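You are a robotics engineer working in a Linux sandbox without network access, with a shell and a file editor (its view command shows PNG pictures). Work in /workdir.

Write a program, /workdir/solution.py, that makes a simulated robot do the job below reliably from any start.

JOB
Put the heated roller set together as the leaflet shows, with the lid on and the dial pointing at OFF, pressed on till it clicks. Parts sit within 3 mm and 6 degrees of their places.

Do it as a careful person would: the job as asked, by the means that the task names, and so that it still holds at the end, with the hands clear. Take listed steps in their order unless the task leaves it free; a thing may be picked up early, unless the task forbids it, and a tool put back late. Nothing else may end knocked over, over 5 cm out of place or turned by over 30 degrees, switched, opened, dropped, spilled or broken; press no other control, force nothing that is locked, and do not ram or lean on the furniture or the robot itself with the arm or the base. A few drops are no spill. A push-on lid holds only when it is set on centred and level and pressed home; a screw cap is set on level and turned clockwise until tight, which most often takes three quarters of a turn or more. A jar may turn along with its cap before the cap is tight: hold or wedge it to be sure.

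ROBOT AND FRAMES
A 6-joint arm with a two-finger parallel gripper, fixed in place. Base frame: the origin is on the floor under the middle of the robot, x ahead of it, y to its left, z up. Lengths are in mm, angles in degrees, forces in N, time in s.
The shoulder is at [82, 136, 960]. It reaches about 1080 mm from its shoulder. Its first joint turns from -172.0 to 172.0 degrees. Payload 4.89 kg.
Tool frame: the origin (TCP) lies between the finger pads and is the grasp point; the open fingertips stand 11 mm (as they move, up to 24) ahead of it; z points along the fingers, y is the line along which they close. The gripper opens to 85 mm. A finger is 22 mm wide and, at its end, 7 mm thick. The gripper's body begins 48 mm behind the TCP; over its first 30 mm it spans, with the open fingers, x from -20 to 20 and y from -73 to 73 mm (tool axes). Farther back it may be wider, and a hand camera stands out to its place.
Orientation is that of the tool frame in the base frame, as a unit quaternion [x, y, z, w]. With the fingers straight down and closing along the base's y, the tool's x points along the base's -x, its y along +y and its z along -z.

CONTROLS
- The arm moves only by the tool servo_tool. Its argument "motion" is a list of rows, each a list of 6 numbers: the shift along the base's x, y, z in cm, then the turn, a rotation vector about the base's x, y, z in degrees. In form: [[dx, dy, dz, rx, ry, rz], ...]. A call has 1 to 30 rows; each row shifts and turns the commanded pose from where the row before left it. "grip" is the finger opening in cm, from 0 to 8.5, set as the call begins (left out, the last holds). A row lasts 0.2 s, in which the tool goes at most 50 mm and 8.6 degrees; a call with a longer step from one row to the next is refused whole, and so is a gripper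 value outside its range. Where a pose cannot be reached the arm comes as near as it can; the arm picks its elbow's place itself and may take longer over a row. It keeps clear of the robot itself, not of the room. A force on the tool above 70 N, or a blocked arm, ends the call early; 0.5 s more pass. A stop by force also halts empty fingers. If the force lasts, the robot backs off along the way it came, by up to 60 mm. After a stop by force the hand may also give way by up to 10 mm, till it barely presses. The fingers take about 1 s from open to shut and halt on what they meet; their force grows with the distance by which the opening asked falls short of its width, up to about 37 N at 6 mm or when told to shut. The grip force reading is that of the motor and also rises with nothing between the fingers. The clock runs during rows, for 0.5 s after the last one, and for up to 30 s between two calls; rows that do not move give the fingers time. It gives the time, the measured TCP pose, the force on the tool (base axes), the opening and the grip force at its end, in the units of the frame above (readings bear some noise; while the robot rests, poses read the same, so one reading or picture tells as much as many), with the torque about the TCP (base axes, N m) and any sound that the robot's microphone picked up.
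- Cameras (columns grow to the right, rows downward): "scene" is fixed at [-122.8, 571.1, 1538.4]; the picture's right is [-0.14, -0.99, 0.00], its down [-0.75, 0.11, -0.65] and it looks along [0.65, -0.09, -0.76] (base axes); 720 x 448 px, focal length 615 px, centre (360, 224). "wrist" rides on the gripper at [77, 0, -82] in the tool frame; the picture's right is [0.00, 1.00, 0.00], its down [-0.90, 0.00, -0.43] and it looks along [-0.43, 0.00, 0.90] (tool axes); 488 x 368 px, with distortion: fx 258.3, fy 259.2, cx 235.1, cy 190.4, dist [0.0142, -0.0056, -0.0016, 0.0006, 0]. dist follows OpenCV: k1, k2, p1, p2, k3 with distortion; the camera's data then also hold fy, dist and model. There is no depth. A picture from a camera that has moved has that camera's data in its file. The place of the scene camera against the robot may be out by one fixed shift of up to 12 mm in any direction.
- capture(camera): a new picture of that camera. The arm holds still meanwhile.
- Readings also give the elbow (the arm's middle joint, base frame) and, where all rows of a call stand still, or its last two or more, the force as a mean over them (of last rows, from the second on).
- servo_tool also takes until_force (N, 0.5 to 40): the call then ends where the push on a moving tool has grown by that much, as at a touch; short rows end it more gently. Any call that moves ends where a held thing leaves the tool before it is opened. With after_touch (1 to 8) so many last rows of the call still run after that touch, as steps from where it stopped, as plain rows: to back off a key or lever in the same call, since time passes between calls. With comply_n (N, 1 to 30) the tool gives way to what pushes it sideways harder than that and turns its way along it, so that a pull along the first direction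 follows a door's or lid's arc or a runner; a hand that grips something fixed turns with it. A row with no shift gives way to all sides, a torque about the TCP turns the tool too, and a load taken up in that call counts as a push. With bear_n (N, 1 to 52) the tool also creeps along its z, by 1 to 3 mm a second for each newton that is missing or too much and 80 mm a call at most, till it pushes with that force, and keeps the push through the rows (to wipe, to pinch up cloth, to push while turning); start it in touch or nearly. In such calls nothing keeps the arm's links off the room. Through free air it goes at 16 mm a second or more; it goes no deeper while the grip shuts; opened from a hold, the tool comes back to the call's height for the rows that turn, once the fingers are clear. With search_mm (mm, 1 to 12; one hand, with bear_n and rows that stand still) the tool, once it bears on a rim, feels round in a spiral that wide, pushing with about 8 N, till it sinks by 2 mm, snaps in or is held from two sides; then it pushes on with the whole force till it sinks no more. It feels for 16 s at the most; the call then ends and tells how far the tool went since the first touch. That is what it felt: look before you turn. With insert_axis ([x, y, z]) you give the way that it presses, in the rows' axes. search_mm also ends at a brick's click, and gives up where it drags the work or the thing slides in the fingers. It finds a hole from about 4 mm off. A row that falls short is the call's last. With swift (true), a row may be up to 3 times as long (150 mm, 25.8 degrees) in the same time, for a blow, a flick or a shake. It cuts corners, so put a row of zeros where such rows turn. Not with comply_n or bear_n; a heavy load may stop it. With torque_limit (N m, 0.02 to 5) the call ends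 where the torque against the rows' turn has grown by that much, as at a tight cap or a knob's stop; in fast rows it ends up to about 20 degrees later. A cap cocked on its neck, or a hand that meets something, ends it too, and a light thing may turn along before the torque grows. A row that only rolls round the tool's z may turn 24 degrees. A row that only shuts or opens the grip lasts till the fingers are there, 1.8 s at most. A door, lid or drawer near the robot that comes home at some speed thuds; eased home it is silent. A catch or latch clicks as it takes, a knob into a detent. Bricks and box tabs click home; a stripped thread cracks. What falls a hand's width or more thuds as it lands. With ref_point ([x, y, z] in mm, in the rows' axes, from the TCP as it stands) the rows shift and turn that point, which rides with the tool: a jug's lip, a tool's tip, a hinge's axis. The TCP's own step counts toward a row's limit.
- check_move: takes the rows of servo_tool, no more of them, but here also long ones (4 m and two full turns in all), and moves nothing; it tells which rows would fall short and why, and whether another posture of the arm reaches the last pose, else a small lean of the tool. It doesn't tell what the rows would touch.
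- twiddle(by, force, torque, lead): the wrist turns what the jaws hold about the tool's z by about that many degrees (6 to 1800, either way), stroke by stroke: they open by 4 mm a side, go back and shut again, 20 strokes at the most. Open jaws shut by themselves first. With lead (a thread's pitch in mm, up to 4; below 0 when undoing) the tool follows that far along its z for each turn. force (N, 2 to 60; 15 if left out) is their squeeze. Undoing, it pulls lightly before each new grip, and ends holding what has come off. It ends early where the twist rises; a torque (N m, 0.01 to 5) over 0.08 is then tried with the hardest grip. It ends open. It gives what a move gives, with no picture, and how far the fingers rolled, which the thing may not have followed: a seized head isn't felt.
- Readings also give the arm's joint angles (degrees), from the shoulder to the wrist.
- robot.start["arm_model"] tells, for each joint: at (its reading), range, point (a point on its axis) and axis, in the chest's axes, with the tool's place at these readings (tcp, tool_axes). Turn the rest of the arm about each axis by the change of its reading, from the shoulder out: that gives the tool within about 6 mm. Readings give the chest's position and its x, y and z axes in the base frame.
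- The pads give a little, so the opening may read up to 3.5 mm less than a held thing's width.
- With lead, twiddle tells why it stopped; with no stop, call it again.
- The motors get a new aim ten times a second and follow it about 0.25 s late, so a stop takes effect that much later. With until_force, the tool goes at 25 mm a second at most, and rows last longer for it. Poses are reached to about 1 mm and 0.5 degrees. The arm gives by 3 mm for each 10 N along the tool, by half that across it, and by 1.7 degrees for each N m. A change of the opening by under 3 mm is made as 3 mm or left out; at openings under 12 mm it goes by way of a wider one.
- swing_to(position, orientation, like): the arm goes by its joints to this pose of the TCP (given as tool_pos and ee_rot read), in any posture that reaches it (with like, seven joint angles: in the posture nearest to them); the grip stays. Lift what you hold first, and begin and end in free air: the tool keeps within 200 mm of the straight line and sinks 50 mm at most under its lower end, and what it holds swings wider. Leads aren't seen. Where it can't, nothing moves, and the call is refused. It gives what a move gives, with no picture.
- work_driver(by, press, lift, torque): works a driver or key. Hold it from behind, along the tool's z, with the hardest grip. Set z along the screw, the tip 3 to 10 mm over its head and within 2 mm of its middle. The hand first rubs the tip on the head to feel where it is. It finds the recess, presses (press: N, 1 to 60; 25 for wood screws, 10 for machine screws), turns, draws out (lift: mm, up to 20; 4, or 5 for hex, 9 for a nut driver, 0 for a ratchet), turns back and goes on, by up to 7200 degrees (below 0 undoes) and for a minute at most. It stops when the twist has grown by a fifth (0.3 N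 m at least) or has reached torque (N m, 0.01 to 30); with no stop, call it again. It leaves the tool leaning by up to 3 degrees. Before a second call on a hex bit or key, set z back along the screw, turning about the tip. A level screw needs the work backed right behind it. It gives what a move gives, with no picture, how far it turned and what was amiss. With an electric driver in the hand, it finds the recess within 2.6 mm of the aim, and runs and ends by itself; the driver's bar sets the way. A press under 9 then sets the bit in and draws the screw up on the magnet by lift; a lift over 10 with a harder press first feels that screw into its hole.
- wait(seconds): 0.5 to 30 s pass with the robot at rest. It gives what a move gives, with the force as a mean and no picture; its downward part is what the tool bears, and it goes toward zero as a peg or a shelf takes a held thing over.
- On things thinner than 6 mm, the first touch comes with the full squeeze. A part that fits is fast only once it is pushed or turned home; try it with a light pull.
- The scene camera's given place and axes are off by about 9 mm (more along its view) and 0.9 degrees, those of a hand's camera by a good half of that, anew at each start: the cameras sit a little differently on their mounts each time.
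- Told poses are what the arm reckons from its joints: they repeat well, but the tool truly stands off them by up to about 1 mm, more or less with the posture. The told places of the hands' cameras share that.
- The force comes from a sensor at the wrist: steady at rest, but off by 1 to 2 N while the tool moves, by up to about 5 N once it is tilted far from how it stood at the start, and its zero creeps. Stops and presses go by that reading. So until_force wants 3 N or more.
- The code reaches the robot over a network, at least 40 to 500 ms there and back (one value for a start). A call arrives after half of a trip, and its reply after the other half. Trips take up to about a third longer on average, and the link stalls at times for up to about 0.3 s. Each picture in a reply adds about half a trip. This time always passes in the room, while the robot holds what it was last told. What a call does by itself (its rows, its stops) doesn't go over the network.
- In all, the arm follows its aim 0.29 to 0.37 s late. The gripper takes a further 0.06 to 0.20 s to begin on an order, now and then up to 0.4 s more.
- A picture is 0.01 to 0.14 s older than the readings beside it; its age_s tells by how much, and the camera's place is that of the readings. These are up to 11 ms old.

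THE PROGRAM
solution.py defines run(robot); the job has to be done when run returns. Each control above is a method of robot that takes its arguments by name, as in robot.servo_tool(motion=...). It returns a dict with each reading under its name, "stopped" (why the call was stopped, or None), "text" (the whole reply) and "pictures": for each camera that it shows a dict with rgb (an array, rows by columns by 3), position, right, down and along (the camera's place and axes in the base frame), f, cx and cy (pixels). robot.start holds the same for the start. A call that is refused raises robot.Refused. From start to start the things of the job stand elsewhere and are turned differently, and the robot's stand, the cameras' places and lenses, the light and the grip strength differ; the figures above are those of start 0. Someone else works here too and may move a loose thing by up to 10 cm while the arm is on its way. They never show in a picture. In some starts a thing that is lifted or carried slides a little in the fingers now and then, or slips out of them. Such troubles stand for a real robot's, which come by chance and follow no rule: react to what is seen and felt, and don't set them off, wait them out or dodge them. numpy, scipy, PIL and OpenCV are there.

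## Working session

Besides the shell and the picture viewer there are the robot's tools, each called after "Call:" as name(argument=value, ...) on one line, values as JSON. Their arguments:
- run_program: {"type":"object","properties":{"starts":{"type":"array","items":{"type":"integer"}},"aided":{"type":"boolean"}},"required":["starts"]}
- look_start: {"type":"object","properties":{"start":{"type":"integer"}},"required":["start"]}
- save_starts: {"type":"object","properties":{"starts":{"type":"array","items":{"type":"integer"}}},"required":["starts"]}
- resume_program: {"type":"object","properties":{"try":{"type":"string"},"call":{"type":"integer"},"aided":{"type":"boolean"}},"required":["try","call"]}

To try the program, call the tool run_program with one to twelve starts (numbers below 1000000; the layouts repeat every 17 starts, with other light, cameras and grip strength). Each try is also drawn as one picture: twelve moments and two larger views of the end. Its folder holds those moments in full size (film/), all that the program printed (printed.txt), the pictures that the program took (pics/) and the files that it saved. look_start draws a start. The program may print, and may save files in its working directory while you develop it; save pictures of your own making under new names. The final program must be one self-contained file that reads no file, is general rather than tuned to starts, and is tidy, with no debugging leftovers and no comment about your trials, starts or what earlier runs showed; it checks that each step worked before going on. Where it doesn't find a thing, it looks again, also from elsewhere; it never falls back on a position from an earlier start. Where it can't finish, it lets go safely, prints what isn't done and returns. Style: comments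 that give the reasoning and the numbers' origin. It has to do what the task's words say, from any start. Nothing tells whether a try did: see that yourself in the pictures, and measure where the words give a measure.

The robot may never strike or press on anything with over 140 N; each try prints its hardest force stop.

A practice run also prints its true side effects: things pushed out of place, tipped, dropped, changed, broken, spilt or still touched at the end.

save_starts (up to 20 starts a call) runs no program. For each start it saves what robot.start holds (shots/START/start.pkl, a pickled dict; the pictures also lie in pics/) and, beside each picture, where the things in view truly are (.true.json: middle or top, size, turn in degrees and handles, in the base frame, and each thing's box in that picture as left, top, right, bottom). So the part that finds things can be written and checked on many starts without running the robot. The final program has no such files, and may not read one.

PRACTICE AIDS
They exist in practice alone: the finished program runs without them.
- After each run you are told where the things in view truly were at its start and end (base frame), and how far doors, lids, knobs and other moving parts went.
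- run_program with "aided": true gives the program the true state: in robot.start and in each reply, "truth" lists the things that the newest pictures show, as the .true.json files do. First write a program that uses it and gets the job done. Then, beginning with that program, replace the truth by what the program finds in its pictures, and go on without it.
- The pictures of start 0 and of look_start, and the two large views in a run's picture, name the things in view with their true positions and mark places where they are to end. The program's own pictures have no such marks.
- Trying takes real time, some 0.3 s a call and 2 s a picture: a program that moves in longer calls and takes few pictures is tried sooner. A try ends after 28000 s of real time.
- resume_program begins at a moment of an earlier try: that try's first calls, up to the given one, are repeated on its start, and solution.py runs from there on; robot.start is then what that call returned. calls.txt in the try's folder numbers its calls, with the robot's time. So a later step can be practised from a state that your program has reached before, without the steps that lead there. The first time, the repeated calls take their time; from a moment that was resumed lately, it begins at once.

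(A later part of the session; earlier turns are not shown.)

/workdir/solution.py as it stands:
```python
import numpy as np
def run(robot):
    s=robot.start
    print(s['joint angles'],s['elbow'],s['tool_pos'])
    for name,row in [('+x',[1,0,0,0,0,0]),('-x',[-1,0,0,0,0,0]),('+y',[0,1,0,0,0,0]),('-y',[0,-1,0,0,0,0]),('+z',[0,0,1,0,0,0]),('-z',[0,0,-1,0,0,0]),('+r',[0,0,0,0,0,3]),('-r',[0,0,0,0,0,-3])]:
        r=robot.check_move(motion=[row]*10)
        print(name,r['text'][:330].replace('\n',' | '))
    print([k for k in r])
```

Call:
resume_program(try="022_start3403", call=1)

```text
start 3403: the program ran to its end; ended at 2 s after 8 calls; force stops 0; side effects: none; picture: runs/023_start3403/film.png
truly, at the start (base frame, mm): heated roller base middle [334.0, -631.0, 783.0], turned -129.0 degrees; grey heat guard middle [582.0, -531.0, 754.0], turned -131.0 degrees; large heated roller middle [126.0, -620.0, 768.0], turned 174.0 degrees; large roller clamp middle [382.0, -439.0, 758.0], turned 152.0 degrees; medium heated roller middle [287.0, -431.0, 768.0], turned 179.0 degrees; medium roller clamp middle [198.0, -731.0, 758.0], turned -50.0 degrees; large heated roller middle [249.0, -505.0, 768.0], turned -22.0 degrees; large roller clamp middle [196.0, -575.0, 758.0], turned 85.0 degrees; small heated roller middle [91.0, -725.0, 768.0], turned 22.0 degrees; small roller clamp middle [474.0, -473.0, 758.0], turned -104.0 degrees; small heated roller middle [397.0, -360.0, 768.0], turned -112.0 degrees; small roller clamp middle [413.0, -745.0, 758.0], turned 126.0 degrees; clear roller lid middle [245.0, -860.0, 785.0], turned -143.0 degrees; purple heat dial middle [63.0, -661.0, 748.0], turned -178.0 degrees; folded pink t-shirt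 middle [1.0, -926.0, 770.0], turned -134.0 degrees; folded teal t-shirt middle [-3.0, -918.0, 750.0], turned -136.0 degrees
truly, at the end (base frame, mm): heated roller base middle [334.0, -631.0, 783.0], turned -129.0 degrees; grey heat guard middle [582.0, -531.0, 754.0], turned -131.0 degrees; large heated roller middle [126.0, -620.0, 768.0], turned 174.0 degrees; large roller clamp middle [382.0, -439.0, 758.0], turned 152.0 degrees; medium heated roller middle [287.0, -431.0, 768.0], turned 179.0 degrees; medium roller clamp middle [198.0, -731.0, 758.0], turned -50.0 degrees; large heated roller middle [249.0, -505.0, 768.0], turned -22.0 degrees; large roller clamp middle [196.0, -575.0, 758.0], turned 85.0 degrees; small heated roller middle [91.0, -725.0, 768.0], turned 22.0 degrees; small roller clamp middle [474.0, -473.0, 758.0], turned -104.0 degrees; small heated roller middle [397.0, -360.0, 768.0], turned -112.0 degrees; small roller clamp middle [413.0, -745.0, 758.0], turned 126.0 degrees; clear roller lid middle [245.0, -860.0, 785.0], turned -143.0 degrees; purple heat dial middle [63.0, -661.0, 748.0], turned -178.0 degrees; folded pink t-shirt middle [1.0, -926.0, 770.0], turned -134.0 degrees; folded teal t-shirt middle [-3.0, -918.0, 750.0], turned -136.0 degrees
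[-119.7, 44.8, 0.0, 33.1, 78.0, 90.0, -119.6] [-82.1, -264.1, 1261.9] [-210.9, -746.8, 1101.5]
+x would fall short: row 2, 3, 4, 5, 6, 7, 8, 9, 10 (row 2: the arm would meet the robot's body; short by 10.0 mm and 0.0 degrees; another posture of the arm reaches the last pose)
-x every row is in reach
+y would fall short: row 1, 2, 3, 4, 5, 6, 7, 8, 9, 10 (row 1: the arm would meet the robot's body; short by 10.0 mm and 0.0 degrees; no clear posture reaches the last pose from here)
-y would fall short: row 5, 6, 7, 8, 9, 10 (row 5: joint 3 at its end (1 is at the shoulder); short by 8.0 mm and 0.0 degrees; no clear posture reaches the last pose from here; it does with the tool turned by [-21.0, 21.0, 0.0] degrees about the base axes)
+z would fall short: row 8, 9, 10 (row 8: joint 3 at its end (1 is at the shoulder); short by 11.0 mm and 0.0 degrees; no clear posture reaches the last pose from here)
-z would fall short: row 1, 2, 3, 4, 5, 6, 7, 8, 9, 10 (row 1: the arm would meet the robot's body; short by 6.0 mm and 0.0 degrees; no clear posture reaches the last pose from here; it does with the tool turned by [0.0, 15.0, 0.0] degrees about the base axes)
+r every row is in reach
-r every row is in reach
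['stopped', 'text', 'every row is in reach', 'pictures']
```

```bash
cd /workdir && ls src dev && wc -l src/*.py && cat src/a_head.py src/e_arm.py
```

```text
dev:
build.py
cal0.py
chk.py
d0.py
ev.sh
lg.py
lib0.py
mech0.py
mkres.py
mont.py
pk.py
sub.py
t_base.py
t_drop.py
t_fall.py
t_fall2.py
t_find.py
t_hand.py
t_leaf.py
t_log.py
t_mc.py
t_mc2.py
t_plan.py
t_res.py
t_step.py
t_survey.py
t_yaw.py
t_yaw2.py
trace.py
v0.py

src:
a_head.py
b_geom.py
c_parts.py
d_view.py
e_arm.py
f_fit.py
g_calibrate.py
h_find.py
h_tumble.py
i_plan.py
j_scene.py
k_job.py
   19 src/a_head.py
   78 src/b_geom.py
  258 src/c_parts.py
  144 src/d_view.py
  192 src/e_arm.py
  131 src/f_fit.py
   57 src/g_calibrate.py
  217 src/h_find.py
  118 src/h_tumble.py
  125 src/i_plan.py
  276 src/j_scene.py
  351 src/k_job.py
 1966 total
"""Puts the heated roller set together: guard, back rollers, their clamps, front
rollers, their clamps, dial (at OFF, pressed till it snaps), lid.

The scene camera only says roughly where the set lies.  All measuring is done with the wrist
camera, by fitting the parts' known outlines to its pictures; its mount is first calibrated on
the rollers' white discs and the open pads.  Every part is measured before it is taken, again
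in the fingers before it is fitted, and once more in its seat.  A part that has been moved is
looked for, one that has fallen is stood up again, and one that sits askew is fitted anew.

Lengths are in mm, angles in degrees, forces in N.  Poses are 4 x 4 matrices.
"""
import itertools

import cv2
import numpy as np
from scipy import ndimage
from scipy.optimize import least_squares
from scipy.spatial.transform import Rotation


# ---------------------------------------------------------------- arm

STILL = [[0.0] * 6] * 2


class Arm:
    """Moves the tool, and keeps count of the commanded pose that the rows start from."""

    ROLL_LIMIT = 173.0   # the last joint ends at 175
    ELBOW_SPARE = 7.0    # this much short of full stretch leaves the elbow bent by 15 degrees

    def __init__(self, robot):
        self.robot = robot
        model = robot.start["arm_model"]
        point = np.array(model["point"]) + robot.start["chest position"]
        across = np.array(model["axis"][1])
        flat = lambda v: norm(v - across * (v @ across))
        self.root = point[0]
        self.offset = (point[6] - point[0]) @ across
        self.stretch = flat(point[3] - point[1]) + flat(point[4] - point[3])
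        self.wrist = abs((point[6] - point[5]) @ model["axis"][5])
        self.hand = (np.array(model["tcp"]) - model["point"][5]) @ model["axis"][6]
        self.reading = robot.start
        self.load = None   # width of the part in the fingers
        self.goal = self.pose
        self.heard = []

    @property
    def pose(self):
        T = shift(self.reading["tool_pos"])
        T[:3, :3] = Rotation.from_quat(self.reading["ee_rot"]).as_matrix()
        return T

    @property
    def width(self):
        return self.reading["gripper_width"]

    @property
    def force(self):
        return np.array(self.reading["ft_force"], float)

    def posture(self, T):
        """For tool poses: stretch to spare, last joint's angle, and balls round the wrist."""
        z = T[..., :3, 2]
        centre = T[..., :3, 3] - self.hand * z
        d = centre - self.root
        r = np.maximum(np.hypot(d[..., 0], d[..., 1]), self.offset + 1)
        first = np.degrees(np.arctan2(d[..., 1], d[..., 0]) - np.arcsin(self.offset / r))
        out, across = direction(first), direction(first + 90)
        back = unit(np.cross(across, z))
        joint = centre + self.wrist * back
        spare = self.stretch - np.hypot(((joint - self.root) * out).sum(-1),
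                                        joint[..., 2] - self.root[2])
        y = T[..., :3, 1]
        zero = np.cross(z, back)
        roll = np.degrees(np.arctan2((np.cross(zero, y) * z).sum(-1), (zero * y).sum(-1)))
        forearm = joint - self.offset * across
        return spare, roll, np.stack([centre, joint, forearm, forearm - 120 * out], -2)

    def reaches(self, T):
        spare, roll, _ = self.posture(T)
        return (spare > self.ELBOW_SPARE) & (abs(roll) < self.ROLL_LIMIT)

    def inward(self, point):
        """Heading from a point to the arm's first axis."""
        return heading(self.root - point[:3])

    def within_reach(self, T):
        """The pose, drawn towards the robot as far as the arm's length asks."""
        for _ in range(100):
            if self.posture(T)[0] > self.ELBOW_SPARE:
                break
            T = shift(4 * direction(self.inward(T[:3, 3]))) @ T
        return T

    def call(self, rows, **options):
        self.reading = self.robot.servo_tool(motion=rows, **options)
        self.heard += [line for line in self.reading["text"].splitlines()
                       if line.startswith("heard")]
        stopped = self.reading["stopped"]
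        if stopped:
            # Lets the arm come to rest, and emptied fingers close.
            self.call(STILL)
        if self.load and self.width < self.load - 4:
            self.load, self.goal = None, self.pose
            raise Slipped
        return stopped

    def follow(self, path, speed=200.0, until_force=None):
        """Goes through finely spaced poses; False if something stopped it on the way.
        A last row of zeros lets the arm, which is 0.35 s late, come to rest."""
        path = np.array([self.goal, *path])
        steps = np.maximum(norm(np.diff(path[:, :3, 3], axis=0), axis=1) / (0.2 * speed),
                           norm(rotvec(path[1:] @ inv(path[:-1])), axis=1) / 7.5)
        clock = np.concatenate([[0], np.cumsum(steps + 1e-9)])
        # Two rows each to gather and to lose speed keep a held part from being jerked.
        ramp = 0 if until_force else 2
        count = int(np.ceil(clock[-1])) + ramp
        pace = np.minimum(np.arange(1, count + 1), np.arange(count, 0, -1)).clip(0, ramp + 1)
        poses = [self.goal]
        for s in np.interp(np.cumsum(pace) / pace.sum() * clock[-1], clock, range(len(path))):
            i = min(int(s), len(path) - 2)
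            poses.append(between(path[i], path[i + 1], s - i))
        poses.append(poses[-1])
        options = {"until_force": until_force} if until_force else {}
        for i in range(0, len(poses) - 1, 30):
            part = poses[i:i + 31]
            rows = [[*((b[:3, 3] - a[:3, 3]) / 10).tolist(), *rotvec(b @ inv(a)).tolist()]
                    for a, b in zip(part, part[1:])]
            stopped = self.call(rows, **options)
            if stopped:
                self.resume(part, stopped)
                return False
        self.goal = poses[-1]
        return True

    def resume(self, poses, reason):
        """Works out where the commanded pose lies after a stop."""
        self.goal = self.pose
        if "row's line" in reason:
            a, b = poses[0], poses[-1]
            way = b[:3, 3] - a[:3, 3]
            self.goal = between(a, b, (self.goal[:3, 3] - a[:3, 3]) @ way / (way @ way + 1e-9))

    def settle(self):
        """In free air: lets the count of the commanded pose creep towards the reading.  The
        joints move in steps worth about 1 mm, so one reading is trusted by a fifth only."""
        off = norm(self.pose[:3, 3] - self.goal[:3, 3])
        self.goal = between(self.goal, self.pose, 0.2 if off < 2.5 else 1.0)

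    def line(self, goal, speed=200.0, until_force=None):
        return self.follow([goal], speed, until_force)

    def rise(self, height, speed=100.0, until_force=None):
        return self.line(shift(0, 0, height) @ self.goal, speed, until_force)

    def travel(self, goal, height, room):
        """Up to `height`, across, and down to the goal.  `room(poses)` gives the free space
        round the hand; where that or the reach runs out, the way bends towards the robot."""
        a, b = (shift(0, 0, max(0.0, height - T[2, 3])) @ T for T in (self.goal, goal))
        path = self.swing(a, b)
        need = min(12.0, room(np.array([a, b])).min() - 1)
        pulls = np.array([direction(self.inward(T[:3, 3])) for T in path])
        bend = np.zeros(len(path))
        for _ in range(40):
            bent = path.copy()
            bent[:, :3, 3] += bend[:, None] * pulls
            bad = (self.posture(bent)[0] < self.ELBOW_SPARE - 1) | (room(bent) < need)
            if not bad.any():
                break
            bend[bad] += 8
            index = np.arange(len(bend))
            bend = (bend - 6.0 * abs(index - index[:, None])).max(1)
        else:
            raise Failed("no clear way for the hand")
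        for leg in (bent[:1], bent[1:], [goal]):
            far = max(norm(T[:3, 3] - self.goal[:3, 3]) + norm(rotvec(T @ inv(self.goal)))
                      for T in leg)
            if far > 0.3 and not self.follow(leg):
                raise Failed("the arm was stopped on its way: " + self.reading["stopped"])
        self.settle()

    def swing(self, a, b):
        """Poses from a to b, turned about the vertical the way that the last joint allows."""
        q = Rotation.from_matrix((b @ inv(a))[:3, :3]).as_quat()
        twist = wrap(2 * np.degrees(np.arctan2(q[2], q[3])))
        for angle in (twist, twist - np.copysign(360, twist)):
            count = 2 + int(max(norm(b[:3, 3] - a[:3, 3]) / 15, abs(angle) / 4, 4))
            unturned = turn(-angle) @ b
            path = np.array([turn(s * angle) @ between(a, unturned, s)
                             for s in np.linspace(0, 1, count)])
            path[:, :3, 3] = np.linspace(a[:3, 3], b[:3, 3], count)
            roll = self.posture(path)[1]
            if abs(np.diff(roll)).max() < 90 and abs(roll[1:-1]).max() < self.ROLL_LIMIT + 1:
                return path
        middle = (a[:3, 3] + b[:3, 3]) / 2
        via = shift(middle) @ hand(self.inward(middle))
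        if np.allclose(via[:3, :3], a[:3, :3], atol=0.1) or np.allclose(via[:3, :3], b[:3, :3], atol=0.1):
            raise Failed("the wrist cannot turn that way")
        return np.concatenate([self.swing(a, via), self.swing(via, b)[1:]])

    def grip(self, width):
        self.load = None
        self.call(STILL, grip=width / 10)


def between(a, b, share):
    T = turn(share * rotvec(b @ inv(a))) @ a
    T[:3, 3] = a[:3, 3] + share * (b[:3, 3] - a[:3, 3])
    return T
```

```bash
cd /workdir && cat src/j_scene.py && cat dev/t_log.py dev/build.py dev/mkres.py
```

```text
# ---------------------------------------------------------------- keeping track of the set

TABLE = 740.0   # a table's usual height, as a first guess; the calibration measures it
SAFE = 115.0    # over the table: 15 mm over the fitted rollers
HIGH = 300.0    # height of the TCP for wide views; the leaflet ends at 265
TOUCH = 6.0     # a force that is well over the sensor's 2 N of error in motion
# Where to look, as (outward, leftward, turn of the hand) from the base: the parts lie within
# about 350 mm of it, and one wide view covers about 500 by 350 mm.
SURVEY = [(-150, -230, -20), (-170, 0, 0), (-150, 230, 20), (90, 230, 0), (90, 0, 0), (90, -230, 0)]


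class Scene:
    """What is known of the set, and the moves and pictures that keep this up to date."""

    def __init__(self, robot):
        self.robot, self.arm = robot, Arm(robot)
        self.table, self.calibration = TABLE, None
        self.camera = inv(self.arm.pose) @ View(robot.start["pictures"]["wrist"]).told
        self.base, self.leaflet = None, None
        self.steps = list(STEPS)                 # those still to do
        self.loose, self.fitted = [], {}         # the fitted parts each with their seat
        self.lost = []                           # parts that have gone from their known places
        self.held, self.in_hand = None, None     # the part in the fingers, its pose in the tool

    def things(self, *but):
        return [thing for thing in (self.base, self.leaflet, *self.loose, *self.fitted)
                if thing and thing not in but]

    def missing(self, kind):
        return sum(step[0] is kind for step in self.steps) - sum(part.kind is kind for part in self.loose)

    def on_table(self, point):
        return np.array([*point[:2], self.table])

    def on_base(self, part):
        return part.place[2] > self.table + DECK - 5

    # ------------------------------------------------------------ moving

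    def balls(self):
        """The hand and its load in the tool frame."""
        balls = hand_balls(self.arm.width)
        if self.held:
            box = apply(self.in_hand, self.held.kind.box)
            balls = np.vstack([balls, np.column_stack([box, np.zeros(len(box))])])
        return balls

    def room(self, poses):
        tall = [self.leaflet] if self.leaflet else []
        return gaps(self.arm, poses, self.balls(), tall, self.table).min(-1)

    def safe_height(self, poses):
        """The TCP's height at which hand and load, turned as in these poses, pass over all but
        the leaflet."""
        tops = [apply(thing.pose, thing.kind.box)[:, 2].max() + 15 for thing in self.things(self.leaflet)]
        balls = self.balls()
        return max([self.table + SAFE, *tops]) - (poses[:, 2, :3] @ balls[:, :3].T - balls[:, 3]).min()

    def go_over(self, pose):
        """Goes to a pose, or stops over it at the safe height."""
        goal = self.arm.within_reach(shift(0, 0, max(self.safe_height(pose[None]) - pose[2, 3], 0)) @ pose)
        height = max(self.safe_height(self.arm.swing(self.arm.goal, goal)), goal[2, 3], self.arm.goal[2, 3])
        self.arm.travel(goal, height, self.room)

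    def feel(self, pose):
        """Goes straight to a pose, slowly; False if it touches something on the way."""
        return self.arm.line(pose, 20, TOUCH)

    def withdraw(self):
        """Straight up out of the parts; 65 mm take a part off its post."""
        self.arm.line(self.arm.within_reach(shift(0, 0, 65) @ self.arm.goal), 80)

    # ------------------------------------------------------------ taking pictures

    def snap(self):
        picture = self.robot.capture(camera="wrist")["pictures"]["wrist"]
        view = View(picture, self.arm.pose, self.arm.width)
        return view.correct(*self.calibration) if self.calibration else view

    def look_at(self, point, height, skew=0.0, slant=0):
        """A picture of a point with the TCP so high over the table, and the camera on the side
        that lies `skew` from the robot's.  The hand leans by `slant`, and more where it must for
        reach.  The point is put 14 degrees off the fingers' direction, in the middle of what
        they leave free of the picture."""
        point = np.array([*point[:2], max(point[2], self.table + 20)])
        for level, turned, lean in itertools.product((height, HIGH), (1, 0.8, 0.5, 0), range(-slant, -41, -10)):
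            pose = hand(self.arm.inward(point) + turned * skew, lean)
            sight, eye = apply(pose @ turn([0, -14, 0]), UP), apply(pose, self.camera[:3, 3])
            pose[:3, 3] = point - eye + sight * (self.table + level + eye[2] - point[2]) / sight[2]
            if self.arm.reaches(pose) and self.room(pose[None])[0] > 15:
                break
        self.go_over(pose)
        return self.snap()

    def look_from_front(self, point, skew=0.0):
        """The clamps' gaps show only from the front of the base."""
        front = heading(-self.base.pose[:3, 1])
        return self.look_at(point, SAFE + 15, wrap(front + skew - self.arm.inward(point)), 10)

    def scan(self, centre, offsets, height=HIGH):
        """Pictures of points round a centre, but for those at the robot's own body."""
        outward = -direction(self.arm.inward(centre))
        for out, left, skew in offsets:
            point = centre + out * outward + left * np.cross(UP, outward)
            if norm((point - self.arm.root)[:2]) > 350:
                yield self.look_at(point, height, skew)

    # ------------------------------------------------------------ finding things

    def survey(self):
        """Calibrates the camera, and finds base, leaflet and parts."""
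        centre = rough_centre(View(self.robot.start["pictures"]["scene"]), self.table)
        if centre is None:
            centre = rough_centre(View(self.robot.capture(camera="scene")["pictures"]["scene"]), self.table)
        if centre is None:
            raise Failed("the set is not in sight")
        self.arm.grip(85)
        views = [self.look_at(centre, HIGH)]
        sightings = find(BASE, views, self.on_table(centre), 600, [])
        middle = sightings[0][1].place if sightings else centre
        for wider in (1.0, 0.6, 1.6):
            views += self.scan(middle, np.array(SURVEY) * (wider, wider, 1 / wider))
            result = calibrate(views, self.table)
            if result:
                *self.calibration, self.table = result
                views = [view.correct(*self.calibration) for view in views]
                if self.spot_base(views, middle) and norm((self.base.place - middle)[:2]) < 100:
                    break
                middle = self.base.place if self.base else middle
        if not self.base:
            raise Failed("the base is not found" if self.calibration else "the rollers are not found")
        self.leaflet = find_leaflet(views, self.base)
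        if not self.leaflet:
            views += self.scan(self.base.place, [(160, left, 0) for left in (-300, -100, 100, 300)])
            self.leaflet = find_leaflet(views, self.base)
        self.take_stock(views, self.base.place, 560)
        self.check_base(self.look_at(self.base.place, 190))

    def spot_base(self, views, near):
        sightings = find(BASE, views, self.on_table(near), 600, [])
        if sightings:
            pose = sightings[0][1].pose
            for part in self.fitted:
                part.pose = pose @ inv(self.base.pose) @ part.pose
            self.base = sightings[0][1]
        return bool(sightings)

    def check_base(self, view, part=None):
        """Measures the base, with what is fitted to it, in a close picture; looks for it if it is
        gone.  The part at work only counts as hiding things."""
        others = [*self.loose, *([part] if part else [])]
        riders = [rider for rider in self.fitted if rider is not part]
        before = [(thing, thing.pose) for thing in (self.base, *riders)]
        found = measure(self.base, [view], others, 3, leeway=(1.5, 1.5, 0.5, 0, 0, 0.5), riders=riders)
        if found is not None and found < 0.35:
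            for thing, pose in before:
                thing.pose = pose
            views = []
            for view in self.scan(self.base.place, [(0, 0, -50), (0, 0, 50), (-100, 0, 0), (0, 0, -110), (0, 0, 110)], 260):
                views.append(view)
                if len(views) > 1 and self.spot_base(views, self.base.place):
                    return
            raise Failed("the base is gone")

    def take_stock(self, views, centre, half):
        """Finds in the pictures the standing parts whose place is not known.  The lid comes before
        the dial, which its handle resembles; the clamps' sizes compete for each ring."""
        for kinds in (ROLLERS, [GUARD], [LID], [DIAL], CLAMPS):
            sightings = [sighting for kind in kinds if self.missing(kind)
                         for sighting in find(kind, views, self.on_table(centre), half, self.things())]
            for _, part in sorted(sightings, key=lambda sighting: -sighting[0]):
                if self.missing(part.kind) and all(norm(part.place - other.place) > 25 for other in self.loose):
                    self.loose.append(part)

    def review(self, view, part):
        """Measures a part and its neighbours in a close picture.  Those that are not where they
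        were are struck from the list, and sought in that picture.  True if all are there."""
        others, gone = self.things(part), []
        if not part.upright:
            found = (measure(part, [view], others, 2) or 0) / 0.7
        elif self.on_base(part):   # its turn has just been measured from a better side
            found = (measure(part, [view], others, 2, leeway=(2, 2, 0, 0, 0, 0)) or 0) / 0.7
        else:
            found = examine(part, [view], others, 5) or 0
        if found < 0.8 * part.kind.least:   # an empty place scores under 0.2
            gone.append(part)
        for other in self.loose:
            if other is not part and norm(other.place - part.place) < 200 and view.inside(view.project(other.place), 30):
                found = measure(Thing(other.kind, other.pose), [view], self.things(other), 2)
                if found is not None and found < 0.6 * other.kind.least:
                    gone.append(other)
        self.loose = [other for other in self.loose if other not in gone]
        self.lost += gone
        self.take_stock([view], part.place, 250)
        return not gone

    def strays(self, kind, views, near):
        spots = stray_spots(kind, views, self.things(), self.table)
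        return sorted((spot for spot in spots if norm(spot - self.base.place) < 600), key=lambda spot: norm(spot - near))

    def search(self, kind, near):
        """Looks for a part round the place where it was last known, then over the whole set.
        Where it is not seen standing, stray patches of its colour are looked at closely."""
        self.arm.grip(85)
        wanted, tried = self.missing(kind), []
        ring = [(0, 0, 0)] + [(*130 * direction(angle)[:2], 0) for angle in (180, 90, 0, 270)]
        for centre, offsets, height in ((near, ring, 200), (self.base.place, np.array(SURVEY) * 1.3, HIGH)):
            views = []
            for view in self.scan(centre, offsets, height):
                views.append(view)
                self.take_stock(views, centre, 300 if height < HIGH else 650)
                spots = self.strays(kind, [view], near) + [near] * (len(views) == 3)
                for spot in apart(tried + spots, 50, 8)[len(tried):]:
                    if self.missing(kind) == wanted:
                        tried.append(spot)
                        self.look_closely(kind, spot)
                if self.missing(kind) < wanted:
                    return

    def look_closely(self, kind, spot):
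        """Looks at a spot from three sides, for a part in any pose."""
        wanted = self.missing(kind)
        views = [self.look_at(spot, SAFE + 35, skew, 15) for skew in (-80, 0, 80)]
        self.take_stock(views, spot, 150)
        for place in apart([spot, *self.strays(kind, views, spot)], 25, 4):
            if self.missing(kind) == wanted and norm(place - spot) < 150:
                part = find_fallen(kind, views, place, self.things(), self.table)
                self.loose += [part] if part else []

    def locate(self, kind, near):
        """The known parts of a kind, nearest first, once those that have gone are accounted for."""
        while self.lost:
            part = self.lost.pop(0)
            if self.missing(part.kind):
                self.search(part.kind, part.middle)
        if not any(part.kind is kind for part in self.loose):
            self.search(kind, near)
        parts = sorted((part for part in self.loose if part.kind is kind), key=lambda part: norm(part.place - near))
        if not parts:
            raise Failed(f"the {kind.name} is not found")
        return parts

    def centre(self, part, seat):
        """Takes a part to stand in the middle of its seat, turned as it is."""
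        part.pose = shift((self.base.pose @ seat)[:3, 3]) @ turn(heading(part.pose[:3, 0]))

    def misfit(self, part, seat, view):
        """How far a picture shows a part off its seat, as a share of the 3 mm and 6 degrees that
        are allowed; infinite if it is not there."""
        kind = part.kind
        self.check_base(view, part)
        self.centre(part, seat)
        found = measure(part, [view], self.things(part), 5 if kind is LID else 2,
                        (0,) if kind in ROLLERS else span(24, 4)) or 0
        off = inv(self.base.pose @ seat) @ part.pose
        yaw = 0 if kind in ROLLERS else wrap(heading(off[:3, 0]) * 360 / kind.period) * kind.period / 360
        # A part on a post or the shaft cannot be off by 1 mm, so a picture's error of that size is let off.
        away = norm(off[:2, 3]) - (kind is not LID)
        return max(away / 3, abs(yaw) / 6) if found > 0.7 * kind.least else np.inf

    def seated(self, part, seat, share):
        """Whether a part sits within that share of what is allowed.  A picture errs by about a
        quarter of it, now and then by more, so in doubt the middle one of three counts."""
        middle = apply(self.base.pose @ seat, part.kind.middle)
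        if part.kind.bore:
            view = self.look_from_front(middle)
        else:
            self.go_over(self.arm.goal)
            view = self.snap()
        misfits = [self.misfit(part, seat, view)]
        if misfits[0] > share - 0.25:
            misfits += [self.misfit(part, seat, self.look_from_front(middle, skew)) for skew in (-20, 20)]
        if np.median(misfits) >= share:
            return False
        self.centre(part, seat)   # the seat tells the place better than a picture
        return True
import pickle, time, traceback
LOG=[]; NOTES=[]; TRUTH={}
np.set_printoptions(suppress=True,precision=1,linewidth=200)
def _fmt(T):
    return '(%.1f %.1f %.1f y%.1f t%.1f)'%(*T[:3,3],heading(T[:3,0]),tilt(T))
def note(*a):
    NOTES.append(' '.join(str(x) for x in a))
class Spy:
    def __init__(s,r): s.r=r; s.start=r.start; s.Refused=r.Refused; s.n=0; s.t=0; s.truth=None
    def servo_tool(s,**k):
        s.n+=1; r=s.r.servo_tool(**k); s.t=r['time']
        extra=[x for x in r['text'].split('\n') if x.split(':')[0] not in ('time','tool_pos','ee_rot','ft_force','wrist_torque','gripper_width','grasp_force','joint angles','elbow','chest position','chest axes','mean force',"joints allow a turn about the tool's z of")]
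        extra=[x.replace("the force on the tool changed by as much as was asked; the commanded pose now lies on the row's line, as far along as the tool got",'TOUCH') for x in extra]
        if extra or 'bear_n' in k or norm(r['ft_force'])>5: note('    #%d t%.0f'%(s.n,s.t),r['tool_pos'],'F',r['ft_force'],'w',r['gripper_width'],{a:b for a,b in k.items() if a!='motion'},extra)
        return r
    def capture(s,**k):
        s.n+=1; r=s.r.capture(**k); s.truth=r.get('truth'); return r
def _wrap(obj,name,fn):
    old=getattr(obj,name)
    def new(*a,**k): return fn(old,*a,**k)
    setattr(obj,name,new)
def _snap(old,job):
    v=old(job); import sys
    f=sys._getframe(2); names=[]
    while f and len(names)<3:
        if f.f_code.co_name not in('new','<lambda>') and not f.f_code.co_name.startswith('_'): names.append(f.f_code.co_name)
        f=f.f_back
    LOG.append(dict(name=(job.steps[0][0].name if job.steps else '')+' '+names[0],call=job.robot.n,pic=v.picture,tool=job.arm.pose,goal=job.arm.goal,width=job.arm.width,truth=job.robot.truth,
        things=[(t.kind.name,t.pose.copy()) for t in job.things()],held=job.held and job.held.kind.name,in_hand=job.in_hand,step=len(STEPS)-len(job.steps),cal=job.calibration,table=job.table))
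    v.idx=len(LOG)-1
    note('  pic',v.idx,'#%d'%job.robot.n,'t%.0f'%job.robot.t,'<'.join(names),'lag',job.arm.pose[:3,3]-job.arm.goal[:3,3])
    return v
_wrap(Job,'snap',_snap)
def _truth(view,thing):
    tr=LOG[view.idx]['truth']
    if not tr: return ''
    m=apply(thing.pose,thing.kind.middle+((0,thing.kind.radius*0.14,0) if thing.kind.bore else 0))
    key=thing.kind.name.split()
    c=[t for t in tr if all(k in t['name'] for k in key) and ('clamp' in t['name'])==bool(thing.kind.bore)]
    if not c: return ''
    t=min(c,key=lambda t:norm(m-t['centre']))
    return 'err %s yaw %.1f truetilt %s'%(m-t['centre'],wrap(heading(thing.pose[:3,0])-t['yaw']),t['tilt'])
_measure=measure; QUIET=[0]
def measure(thing,views,*a,**k):
    p=thing.pose; f=_measure(thing,views,*a,**k)
    if not QUIET[0]: note('    measure',thing.kind.name,f and round(f,2),_fmt(thing.pose),'moved',thing.place-p[:3,3],'%.1f'%wrap(heading(thing.pose[:3,0])-heading(p[:3,0])),_truth(views[0],thing))
    return f
_examine=examine
def examine(thing,views,*a,**k):
    p=thing.pose; QUIET[0]+=1; f=_examine(thing,views,*a,**k); QUIET[0]-=1
    if not QUIET[0]: note('    examine',thing.kind.name,f and round(f,2),_fmt(thing.pose),'moved',thing.place-p[:3,3],'%.1f'%wrap(heading(thing.pose[:3,0])-heading(p[:3,0])),_truth(views[0],thing))
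    return f
_find=find
def find(kind,*a,**k):
    QUIET[0]+=1; r=_find(kind,*a,**k); QUIET[0]-=1
    note('    find',kind.name,[(round(float(f),2),_fmt(t.pose)) for f,t in r]); return r
def _plan(old,job,part,seat):
    t=time.process_time(); p=old(job,part,seat)
    if not p: note('    plan NONE for',part.kind.name,_fmt(part.pose)); return p
    G=part.pose@p.grasp; E=p.target@p.grasp
    note('    plan cost %.0f w %.0f/%.0f spin %.0f lean %.0f>%.0f roll %.0f spare %.0f'%(p.cost,p.width,p.opening,heading(np.cross(UP,p.grasp[:3,1])),180-tilt(G),180-tilt(E),job.arm.posture(G)[1],job.arm.posture(G)[0]),'' if p.seats else 'DETOUR '+_fmt(part.pose)+_fmt(p.target),'cpu %.1f'%(time.process_time()-t))
    return p
_wrap(Job,'plan',_plan)
_ff=find_fallen
def find_fallen(kind,views,spot,*a):
    t=time.process_time(); r=_ff(kind,views,spot,*a)
    note('    FALLEN',kind.name,spot,r and _fmt(r.pose),r and _truth(views[0],r),'cpu %.1f'%(time.process_time()-t)); return r
def _fih(old,job,view,*a):
    r=old(job,view,*a); T=r[0]; d=inv(job.in_hand)@T
    foot=T[:3,3]-job.in_hand[:3,3]
    note('    inhand %.2f'%r[1],'foot',foot,'rot',rotvec(T@inv(job.in_hand)),'H',job.in_hand[:3,3],'w',job.arm.width); return r
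_wrap(Job,'fit_in_hand',_fih)
def _cg(old,job,view):
    H=job.in_hand; old(job,view)
    note('    grip','SLID foot %s rot %s'%(job.in_hand[:3,3]-H[:3,3],rotvec(job.in_hand@inv(H))) if H is not job.in_hand else 'same',_truth(view,job.held))
_wrap(Job,'check_grip',_cg)
def _say(name):
    def f(old,job,*a,**k):
        if name=='do_step': note('STEP',len(STEPS)-len(job.steps),a[0].name,'#%d'%job.robot.n,'t%.0f'%job.robot.t)
        try: r=old(job,*a,**k)
        except Slipped: note('  !!SLIPPED in',name); raise
        except (Failed,job.robot.Refused) as e: note('  !!FAILED in',name,e); raise
        if name not in('do_step','go_over'): note(' ',name,'->',bool(r) if name in('take','put','seated','press','review','hold') else round(r,2) if name=='misfit' else '')
        return r
    _wrap(Job,name,f)
for _n in 'do_step take put seated press search spiral misfit make_room make_safe go_over'.split(): _say(_n)
_run=run
def run(robot):
    t=time.process_time(); spy=Spy(robot)
    try: _run(spy)
    except Exception: note(traceback.format_exc()); print(traceback.format_exc()[-400:])
    finally:
        open('notes.txt','w').write('\n'.join(NOTES)+'\n')
        pickle.dump(dict(log=LOG,start=robot.start),open('log.pkl','wb'))
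        s='\n'.join(NOTES)
        print('pics',len(LOG),'calls',spy.n,'t %.0f'%spy.t,'cpu %.0f'%(time.process_time()-t),{k:s.count(k) for k in('SLID','SLIPPED in take','SLIPPED in put','spiral','search ->','False','DETOUR','FAILED','FALLEN','NONE') if k in s})
import sys,glob
# build.py [tail files...]: concatenates src/*.py and dev tails into solution.py
parts=[open(f).read().strip('\n') for f in sorted(glob.glob('src/*.py'))+sys.argv[1:]]
open('solution.py','w').write('\n\n\n'.join(parts)+'\n')
import pickle,sys,numpy as np
s=pickle.load(open(sys.argv[1]+'/log.pkl','rb'))['start']
m={k:np.array(v).tolist() if k!='x' else v for k,v in s['arm_model'].items()}
open('/workdir/dev/t_res.py','w').write('''
_run2=run
def run(robot):
    class P:
        Refused=robot.Refused
        servo_tool=staticmethod(robot.servo_tool); capture=staticmethod(robot.capture)
    a=robot.capture(camera='scene'); b=robot.capture(camera='wrist')
    P.start={**robot.start,'arm_model':%r,'chest position':%r,'pictures':{**a['pictures'],**b['pictures']}}
    _run2(P)
'''%(m,list(s['chest position'])))
```

```bash
cd /workdir && cat src/k_job.py
```

```text
# ---------------------------------------------------------------- the job

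class Job(Scene):
    def __init__(self, robot):
        super().__init__(robot)
        self.vacated = []     # places on the table where parts stood
        self.origin = None    # the pose that the held part was taken from
        self.bias = None      # the error of fitting the held part's outline

    # ------------------------------------------------------------ taking

    def free_spots(self, part):
        """A few roomy places near a part that are known to lie on the table: where parts stand
        or stood, and midway between two of these."""
        known = [*self.vacated, *(self.on_table(thing.middle) for thing in self.loose)]
        spots = np.array([(a + b) / 2 for a, b in itertools.combinations_with_replacement(known, 2)
                          if norm(a - b) < 300])
        room = np.min([other.distance(spots + 20 * UP) for other in self.things(part)], 0)
        return apart(spots[np.argsort(norm(spots - part.place, axis=1) / 10 - np.minimum(room, 90))], 50, 5)

    def plan(self, part, seat):
        """The part's next move towards its seat; with no seat, out of the way."""
        others, spots = self.things(part), self.free_spots(part)
        if seat is None:
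            spots = [spot for spot in spots if norm(spot - part.place) > 70]
        return route(self.arm, part, seat if seat is None else self.base.pose @ seat, others, self.table, spots)

    def take(self, part, seat, plan):
        """Looks at a part from close by and takes it.  Gives the final plan, or None."""
        self.arm.grip(85)
        if part.upright and tilt(part.pose @ plan.grasp) > 145:
            # Seen with the hand turned as for the grasp, the camera's remaining errors cancel best.
            self.go_over(part.pose @ plan.grasp)
            view = self.snap()
        else:
            view = self.look_at(part.middle, SAFE + 15)
        if not self.review(view, part):
            return None
        plan = self.plan(part, seat)
        if not plan:
            return None
        grasp = part.pose @ plan.grasp
        self.arm.grip(plan.opening)
        self.go_over(grasp)
        if self.feel(self.arm.within_reach(shift(0, 0, 50) @ grasp)):
            # Between the fingers the part's turn shows better; if the grip is askew, it is made anew.
            for allowed in (4, np.inf):
                view = self.feel(part.pose @ plan.grasp) and self.close_on(part, plan)
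                if view and norm(rotvec(inv(view.tool) @ part.pose @ plan.grasp)) < allowed:
                    self.hold(part, plan, view)
                    self.withdraw()
                    return plan
                self.arm.grip(plan.opening)
                if not view:
                    break
        self.withdraw()
        return None

    def close_on(self, part, plan):
        """Shuts the fingers and measures the part between them.  Gives the picture, or None if
        the opening or the picture says that it is not there."""
        self.arm.grip(0)
        if abs(self.arm.width - plan.width) > 2:
            return None
        view = self.snap()
        # The closing pads have drawn the part into their middle.
        part.pose = shift(-apply(inv(view.tool) @ part.pose, plan.point)[1] * view.tool[:3, 1]) @ part.pose
        if part.upright:
            spins = part.kind not in ROLLERS
            found = measure(part, [view], self.things(part), 2, span((24 if part.kind.bore else 9) * spins, 3),
                            (1, 1, 0, 0, 0, 3 * spins))
            if found is not None and found < 0.6 * part.kind.least:
                return None
        return view

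    def hold(self, part, plan, view):
        """Notes how the part sits in the fingers.  While it stands, its height and tilt are known,
        so what the fit in the hand makes of them is that fit's own error."""
        self.loose.remove(part)
        self.vacated += [] if self.on_base(part) else [self.on_table(part.middle)]
        self.held, self.in_hand, self.arm.load = part, inv(view.tool) @ part.pose, plan.width
        self.origin = part.pose
        self.bias = inv(self.fit_in_hand(view, self.in_hand)[0]) @ self.in_hand if part.upright else np.eye(4)

    def fit_in_hand(self, view, start, search=False):
        """The held part's pose in the tool.  It may slide and tip between the pads, and a round
        one may roll between them."""
        part = Thing(self.held.kind, view.tool @ start)
        frame = view.tool @ shift(0, 0, fingertip(self.arm.load) - 11)
        frame[:3, 2] = part.pose[:3, 2]
        frame[:3, 0] = unit(np.cross(frame[:3, 1], frame[:3, 2]))
        frame[:3, 1] = np.cross(frame[:3, 2], frame[:3, 0])
        rolls = bool(part.kind.bore) or part.kind is DIAL
        if search:
            moves = grid(frame, span(4, 0.8), 0, span(5, 0.8), 0, span(9, 1.5), span(8 * rolls, 4))
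            part.pose = moves[sweep([Edges(view, [part])], moves).argmax()] @ part.pose
        for _ in range(2):
            move, found = settle([Edges(view, [part])], frame, (1, 0.3, 1, 0.1, 2, 0.1 + 4 * rolls))
            part.pose = move @ part.pose
        return inv(view.tool) @ part.pose, found

    def check_grip(self, view):
        """Takes note of a slide in the fingers, if it is more than the fit's own scatter."""
        start = self.in_hand @ inv(self.bias)
        near, far = self.fit_in_hand(view, start), self.fit_in_hand(view, start, True)
        pose, found = far if far[1] > near[1] + 0.06 else near
        pose = pose @ self.bias
        box = self.held.kind.box
        if found > 0.7 * self.held.kind.least and norm(apply(pose, box) - apply(self.in_hand, box), axis=1).max() > 1.8:
            self.in_hand = pose
        self.held.pose = view.tool @ self.in_hand

    # ------------------------------------------------------------ setting down

    def put(self, pose):
        """Sets the held part down in a pose; on the base, that follows the base as it is measured.
        True if the part went all the way."""
        kind = self.held.kind
        on_base, relative = self.on_base(Thing(kind, pose)), inv(self.base.pose) @ pose
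        target = lambda: self.base.pose @ relative if on_base else pose
        tool = lambda above=0.0: shift(0, 0, above) @ target() @ inv(self.in_hand)
        short = lambda: (self.arm.pose @ self.in_hand)[2, 3] - target()[2, 3]
        # The grip on a part that goes to the table may be that on a fallen one, known to 10 mm.
        entry, slack = (kind.entry, kind.slack) if on_base else (8, 12)
        cost = lambda: effort(self.arm, tool()[None], hand_balls(self.arm.load + RELEASE), self.things(), self.table, 0)[0]
        planned = cost()
        for _ in range(3):
            self.go_over(tool())
            for _ in range(4):
                view = self.snap()
                self.check_grip(view)
                if on_base:
                    self.check_base(view, self.held)
                if on_base and cost() > planned + 20:   # it has slid so that the hand lacks room or reach
                    return False
                hover = self.arm.within_reach(tool(entry + 12))
                error = apply(hover @ self.in_hand, kind.box) - apply(self.arm.goal @ self.in_hand, kind.box)
                sideways, down = norm(error[:, :2], axis=1).max(), -error[:, 2].mean()
                if sideways > 10:
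                    self.go_over(hover)
                if not self.feel(hover) or (sideways < 3 and down < 25):
                    break
            # What merely grazes an edge goes on at the next push; what stands on a rim does not.
            for _ in range(5):
                before = short()
                if self.feel(tool(-max(slack, 5))) or short() < slack or short() > before - 2:
                    break
            if slack < short() < entry + 4:
                self.spiral()
            if short() < slack:
                return True
            self.arm.line(self.arm.within_reach(shift(0, 0, entry + 12 - min(short(), entry)) @ self.arm.goal), 40)
        return False

    def spiral(self):
        """Lets a part that stands on a rim feel for its hole."""
        self.arm.call(STILL, bear_n=8, search_mm=4, insert_axis=[0, 0, -1])
        self.arm.goal = self.arm.pose

    def let_go(self, pose):
        """Releases the held part, which should then rest in that pose, and leaves upwards."""
        part, self.held = self.held, None
        part.pose = pose
        self.arm.grip(self.arm.load + RELEASE)
        self.withdraw()
        self.arm.grip(85)
        return part

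    def set_aside(self, pose):
        """Puts the held part down as a loose one."""
        if not self.put(pose):
            raise Failed(f"the {self.held.kind.name} cannot be set down")
        self.loose.append(self.let_go(pose))

    def move(self, part, seat, plan):
        """Carries a part to its seat, or to a stop on the way.  True if it may be in its seat now."""
        try:
            plan = self.take(part, seat, plan)
            if plan and plan.seats:
                self.arm.heard = []
                if self.put(plan.target):
                    self.let_go(self.arm.pose @ self.in_hand)
                    return True
                # It may sit askew in the fingers; a new grip sets that right.
                self.set_aside(self.origin)
            elif plan:
                self.set_aside(plan.target)
            elif part in self.loose and not part.upright:   # how it lies may have been misjudged
                self.loose.remove(part)
                self.lost.append(part)
        except Slipped:
            self.dropped()
            self.arm.grip(85)
            if seat is not None and norm((self.base.pose @ seat - part.pose)[:2, 3]) < 6:
                self.lost.remove(part)
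                return True
        return False

    def dropped(self):
        self.held.pose = self.arm.pose @ self.in_hand
        self.lost.append(self.held)
        self.held = None
        self.withdraw()

    def touch(self, part, points):
        """Sets the shut fingertips on the handiest of some points on a part's top, as upright as
        reach allows.  False if the top is not felt at the height that it should have."""
        poses = np.array([part.pose @ shift(point) @ hand(spin, lean) @ shift(11 * np.sign(lean), 0, -fingertip(12))
                          for point in points for lean in range(-50, 51, 10) for spin in ANY_SPIN])
        cost = effort(self.arm, poses, hand_balls(0), self.things(part), self.table, 20)
        if cost.min() == np.inf:
            raise Failed(f"the hand cannot get at the {part.kind.name}")
        pose = poses[(cost + [180 - tilt(pose) for pose in poses]).argmin()]
        self.arm.grip(0)
        self.go_over(pose)
        self.feel(self.arm.within_reach(shift(0, 0, 20) @ pose))
        return not self.feel(shift(0, 0, -10) @ pose) and self.arm.pose[2, 3] < pose[2, 3] + 4

    def press(self, dial):
        """Presses the dial on till it snaps.  False if it does not stand on the shaft."""
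        felt = self.touch(dial, [(0, 0, DIAL.height)])
        # The arm yields 1 mm to 2 N; a push fit takes 45 N at most.
        for _ in range(9 * felt):
            if self.snapped() or self.arm.force[2] > 52:
                break
            self.arm.line(shift(0, 0, -4) @ self.arm.goal, 15)
        self.withdraw()
        self.arm.grip(85)
        return felt

    def snapped(self):
        return any("snap" in sound or "click" in sound for sound in self.arm.heard)

    # ------------------------------------------------------------ the steps

    def attempt(self, kind, seat, near, share):
        """One move towards a step's end.  Gives the part, and whether it is fitted."""
        parts = self.locate(kind, near)
        for part in parts:
            plan = self.plan(part, seat)
            if plan:
                break
        else:
            if not (kind is GUARD and self.draw_in(parts[0], seat)):
                self.make_room(parts[0])
            return parts[0], False
        if not self.move(part, seat, plan):
            return part, False
        # A dial that has snapped on stays: a pull on it would lift the whole base.
        done = (kind is DIAL and self.snapped()) or (
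            self.seated(part, seat, share) and (kind is not DIAL or self.press(part)))
        if done:
            self.fitted[part] = seat
        else:
            self.loose.append(part)
        return part, done

    def draw_in(self, guard, seat):
        """Where the guard's grip is beyond reach, draws it by a near corner of its plate to a place
        where it can be taken.  False if there is no free way to such a place."""
        home, others, options = guard.pose, self.things(guard), []
        for angle in self.arm.inward(guard.place) + span(90, 15):
            for length in range(10, 101, 10):
                guard.pose = shift(length * direction(angle)) @ home
                if min(clearance(guard, other) for other in others) < 5:
                    break
                options.append((self.plan(guard, seat).cost + length / 20, angle, length))
        guard.pose = home
        cost, angle, length = min(options, default=(np.inf, 0, 0))
        if cost == np.inf or not guard.upright:
            return False
        if self.touch(guard, [(x, y, 6) for x in (-68, 68) for y in (-40, 0, 40)]):
            self.arm.rise(-3, 15)   # about 8 N, for the fingertips to grip the plate
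            self.arm.line(shift(length * direction(angle)) @ self.arm.goal, 25, 3 * TOUCH)
        self.withdraw()
        guard.pose = shift(length * direction(angle)) @ home
        self.loose.remove(guard)
        self.lost.append(guard)
        return True

    def make_room(self, part):
        """Moves the nearest small part that may keep the hand from this one."""
        for other in sorted(self.loose, key=lambda other: norm(other.middle - part.middle))[1:]:
            plan = other.kind.round and norm(other.middle - part.middle) < 150 and self.plan(other, None)
            if plan:
                return self.move(other, None, plan)
        raise Failed(f"the hand cannot get at the {part.kind.name}")

    def make_safe(self):
        """After a setback: empties the hand, by putting its load back, and raises it."""
        try:
            self.withdraw()
            if self.held:
                self.set_aside(self.origin)
        except Slipped:
            self.dropped()

    def do_step(self, kind, seat):
        near, setbacks = apply(self.base.pose, seat[:3, 3]), 0
        for count in range(12):
            try:
                # The first fits have to be well within what is allowed, later ones within it.
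                part, done = self.attempt(kind, seat, near, 0.7 if count < 3 else 1.0)
                if done:
                    return
                near = part.place
            except (Failed, self.robot.Refused):
                self.make_safe()
                setbacks += 1
                if setbacks == 3:
                    raise
        raise Failed(f"the {kind.name} could not be fitted")

    def inspect(self, share):
        """Fits those clamps anew that a finger has turned in passing."""
        for part, seat in list(self.fitted.items()):
            if part.kind.bore and not self.seated(part, seat, share):
                del self.fitted[part]
                self.loose.append(part)
                self.steps.insert(0, (part.kind, seat))
                self.do_step(part.kind, seat)
                self.steps.pop(0)

    def run(self):
        self.survey()
        for number, (kind, seat) in enumerate(STEPS):
            # The back clamps stand closest, so they are checked once their row is full; all clamps
            # are checked before the lid covers them.
            if number == BACK_ROW_DONE or kind is LID:
                self.inspect(1.0 if kind is LID else 0.75)
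            self.do_step(kind, seat)
            if kind is DIAL and not self.snapped():
                self.press(list(self.fitted)[-1])
                if not self.snapped():
                    print("Not confirmed: the dial was pressed hard twice, but no click was heard.")
            self.steps.pop(0)
        self.withdraw()


def run(robot):
    job = Job(robot)
    try:
        job.run()
        print("The roller set is put together.")
    except (Failed, robot.Refused) as reason:
        if job.held:
            job.arm.load = None
            job.feel(shift(0, 0, job.table - job.arm.goal[2, 3]) @ job.arm.goal)
            job.arm.grip(job.arm.width + RELEASE)
            job.withdraw()
        print(f"Not done: {reason}.  Still to fit:", ", ".join(kind.name for kind, _ in job.steps))
```

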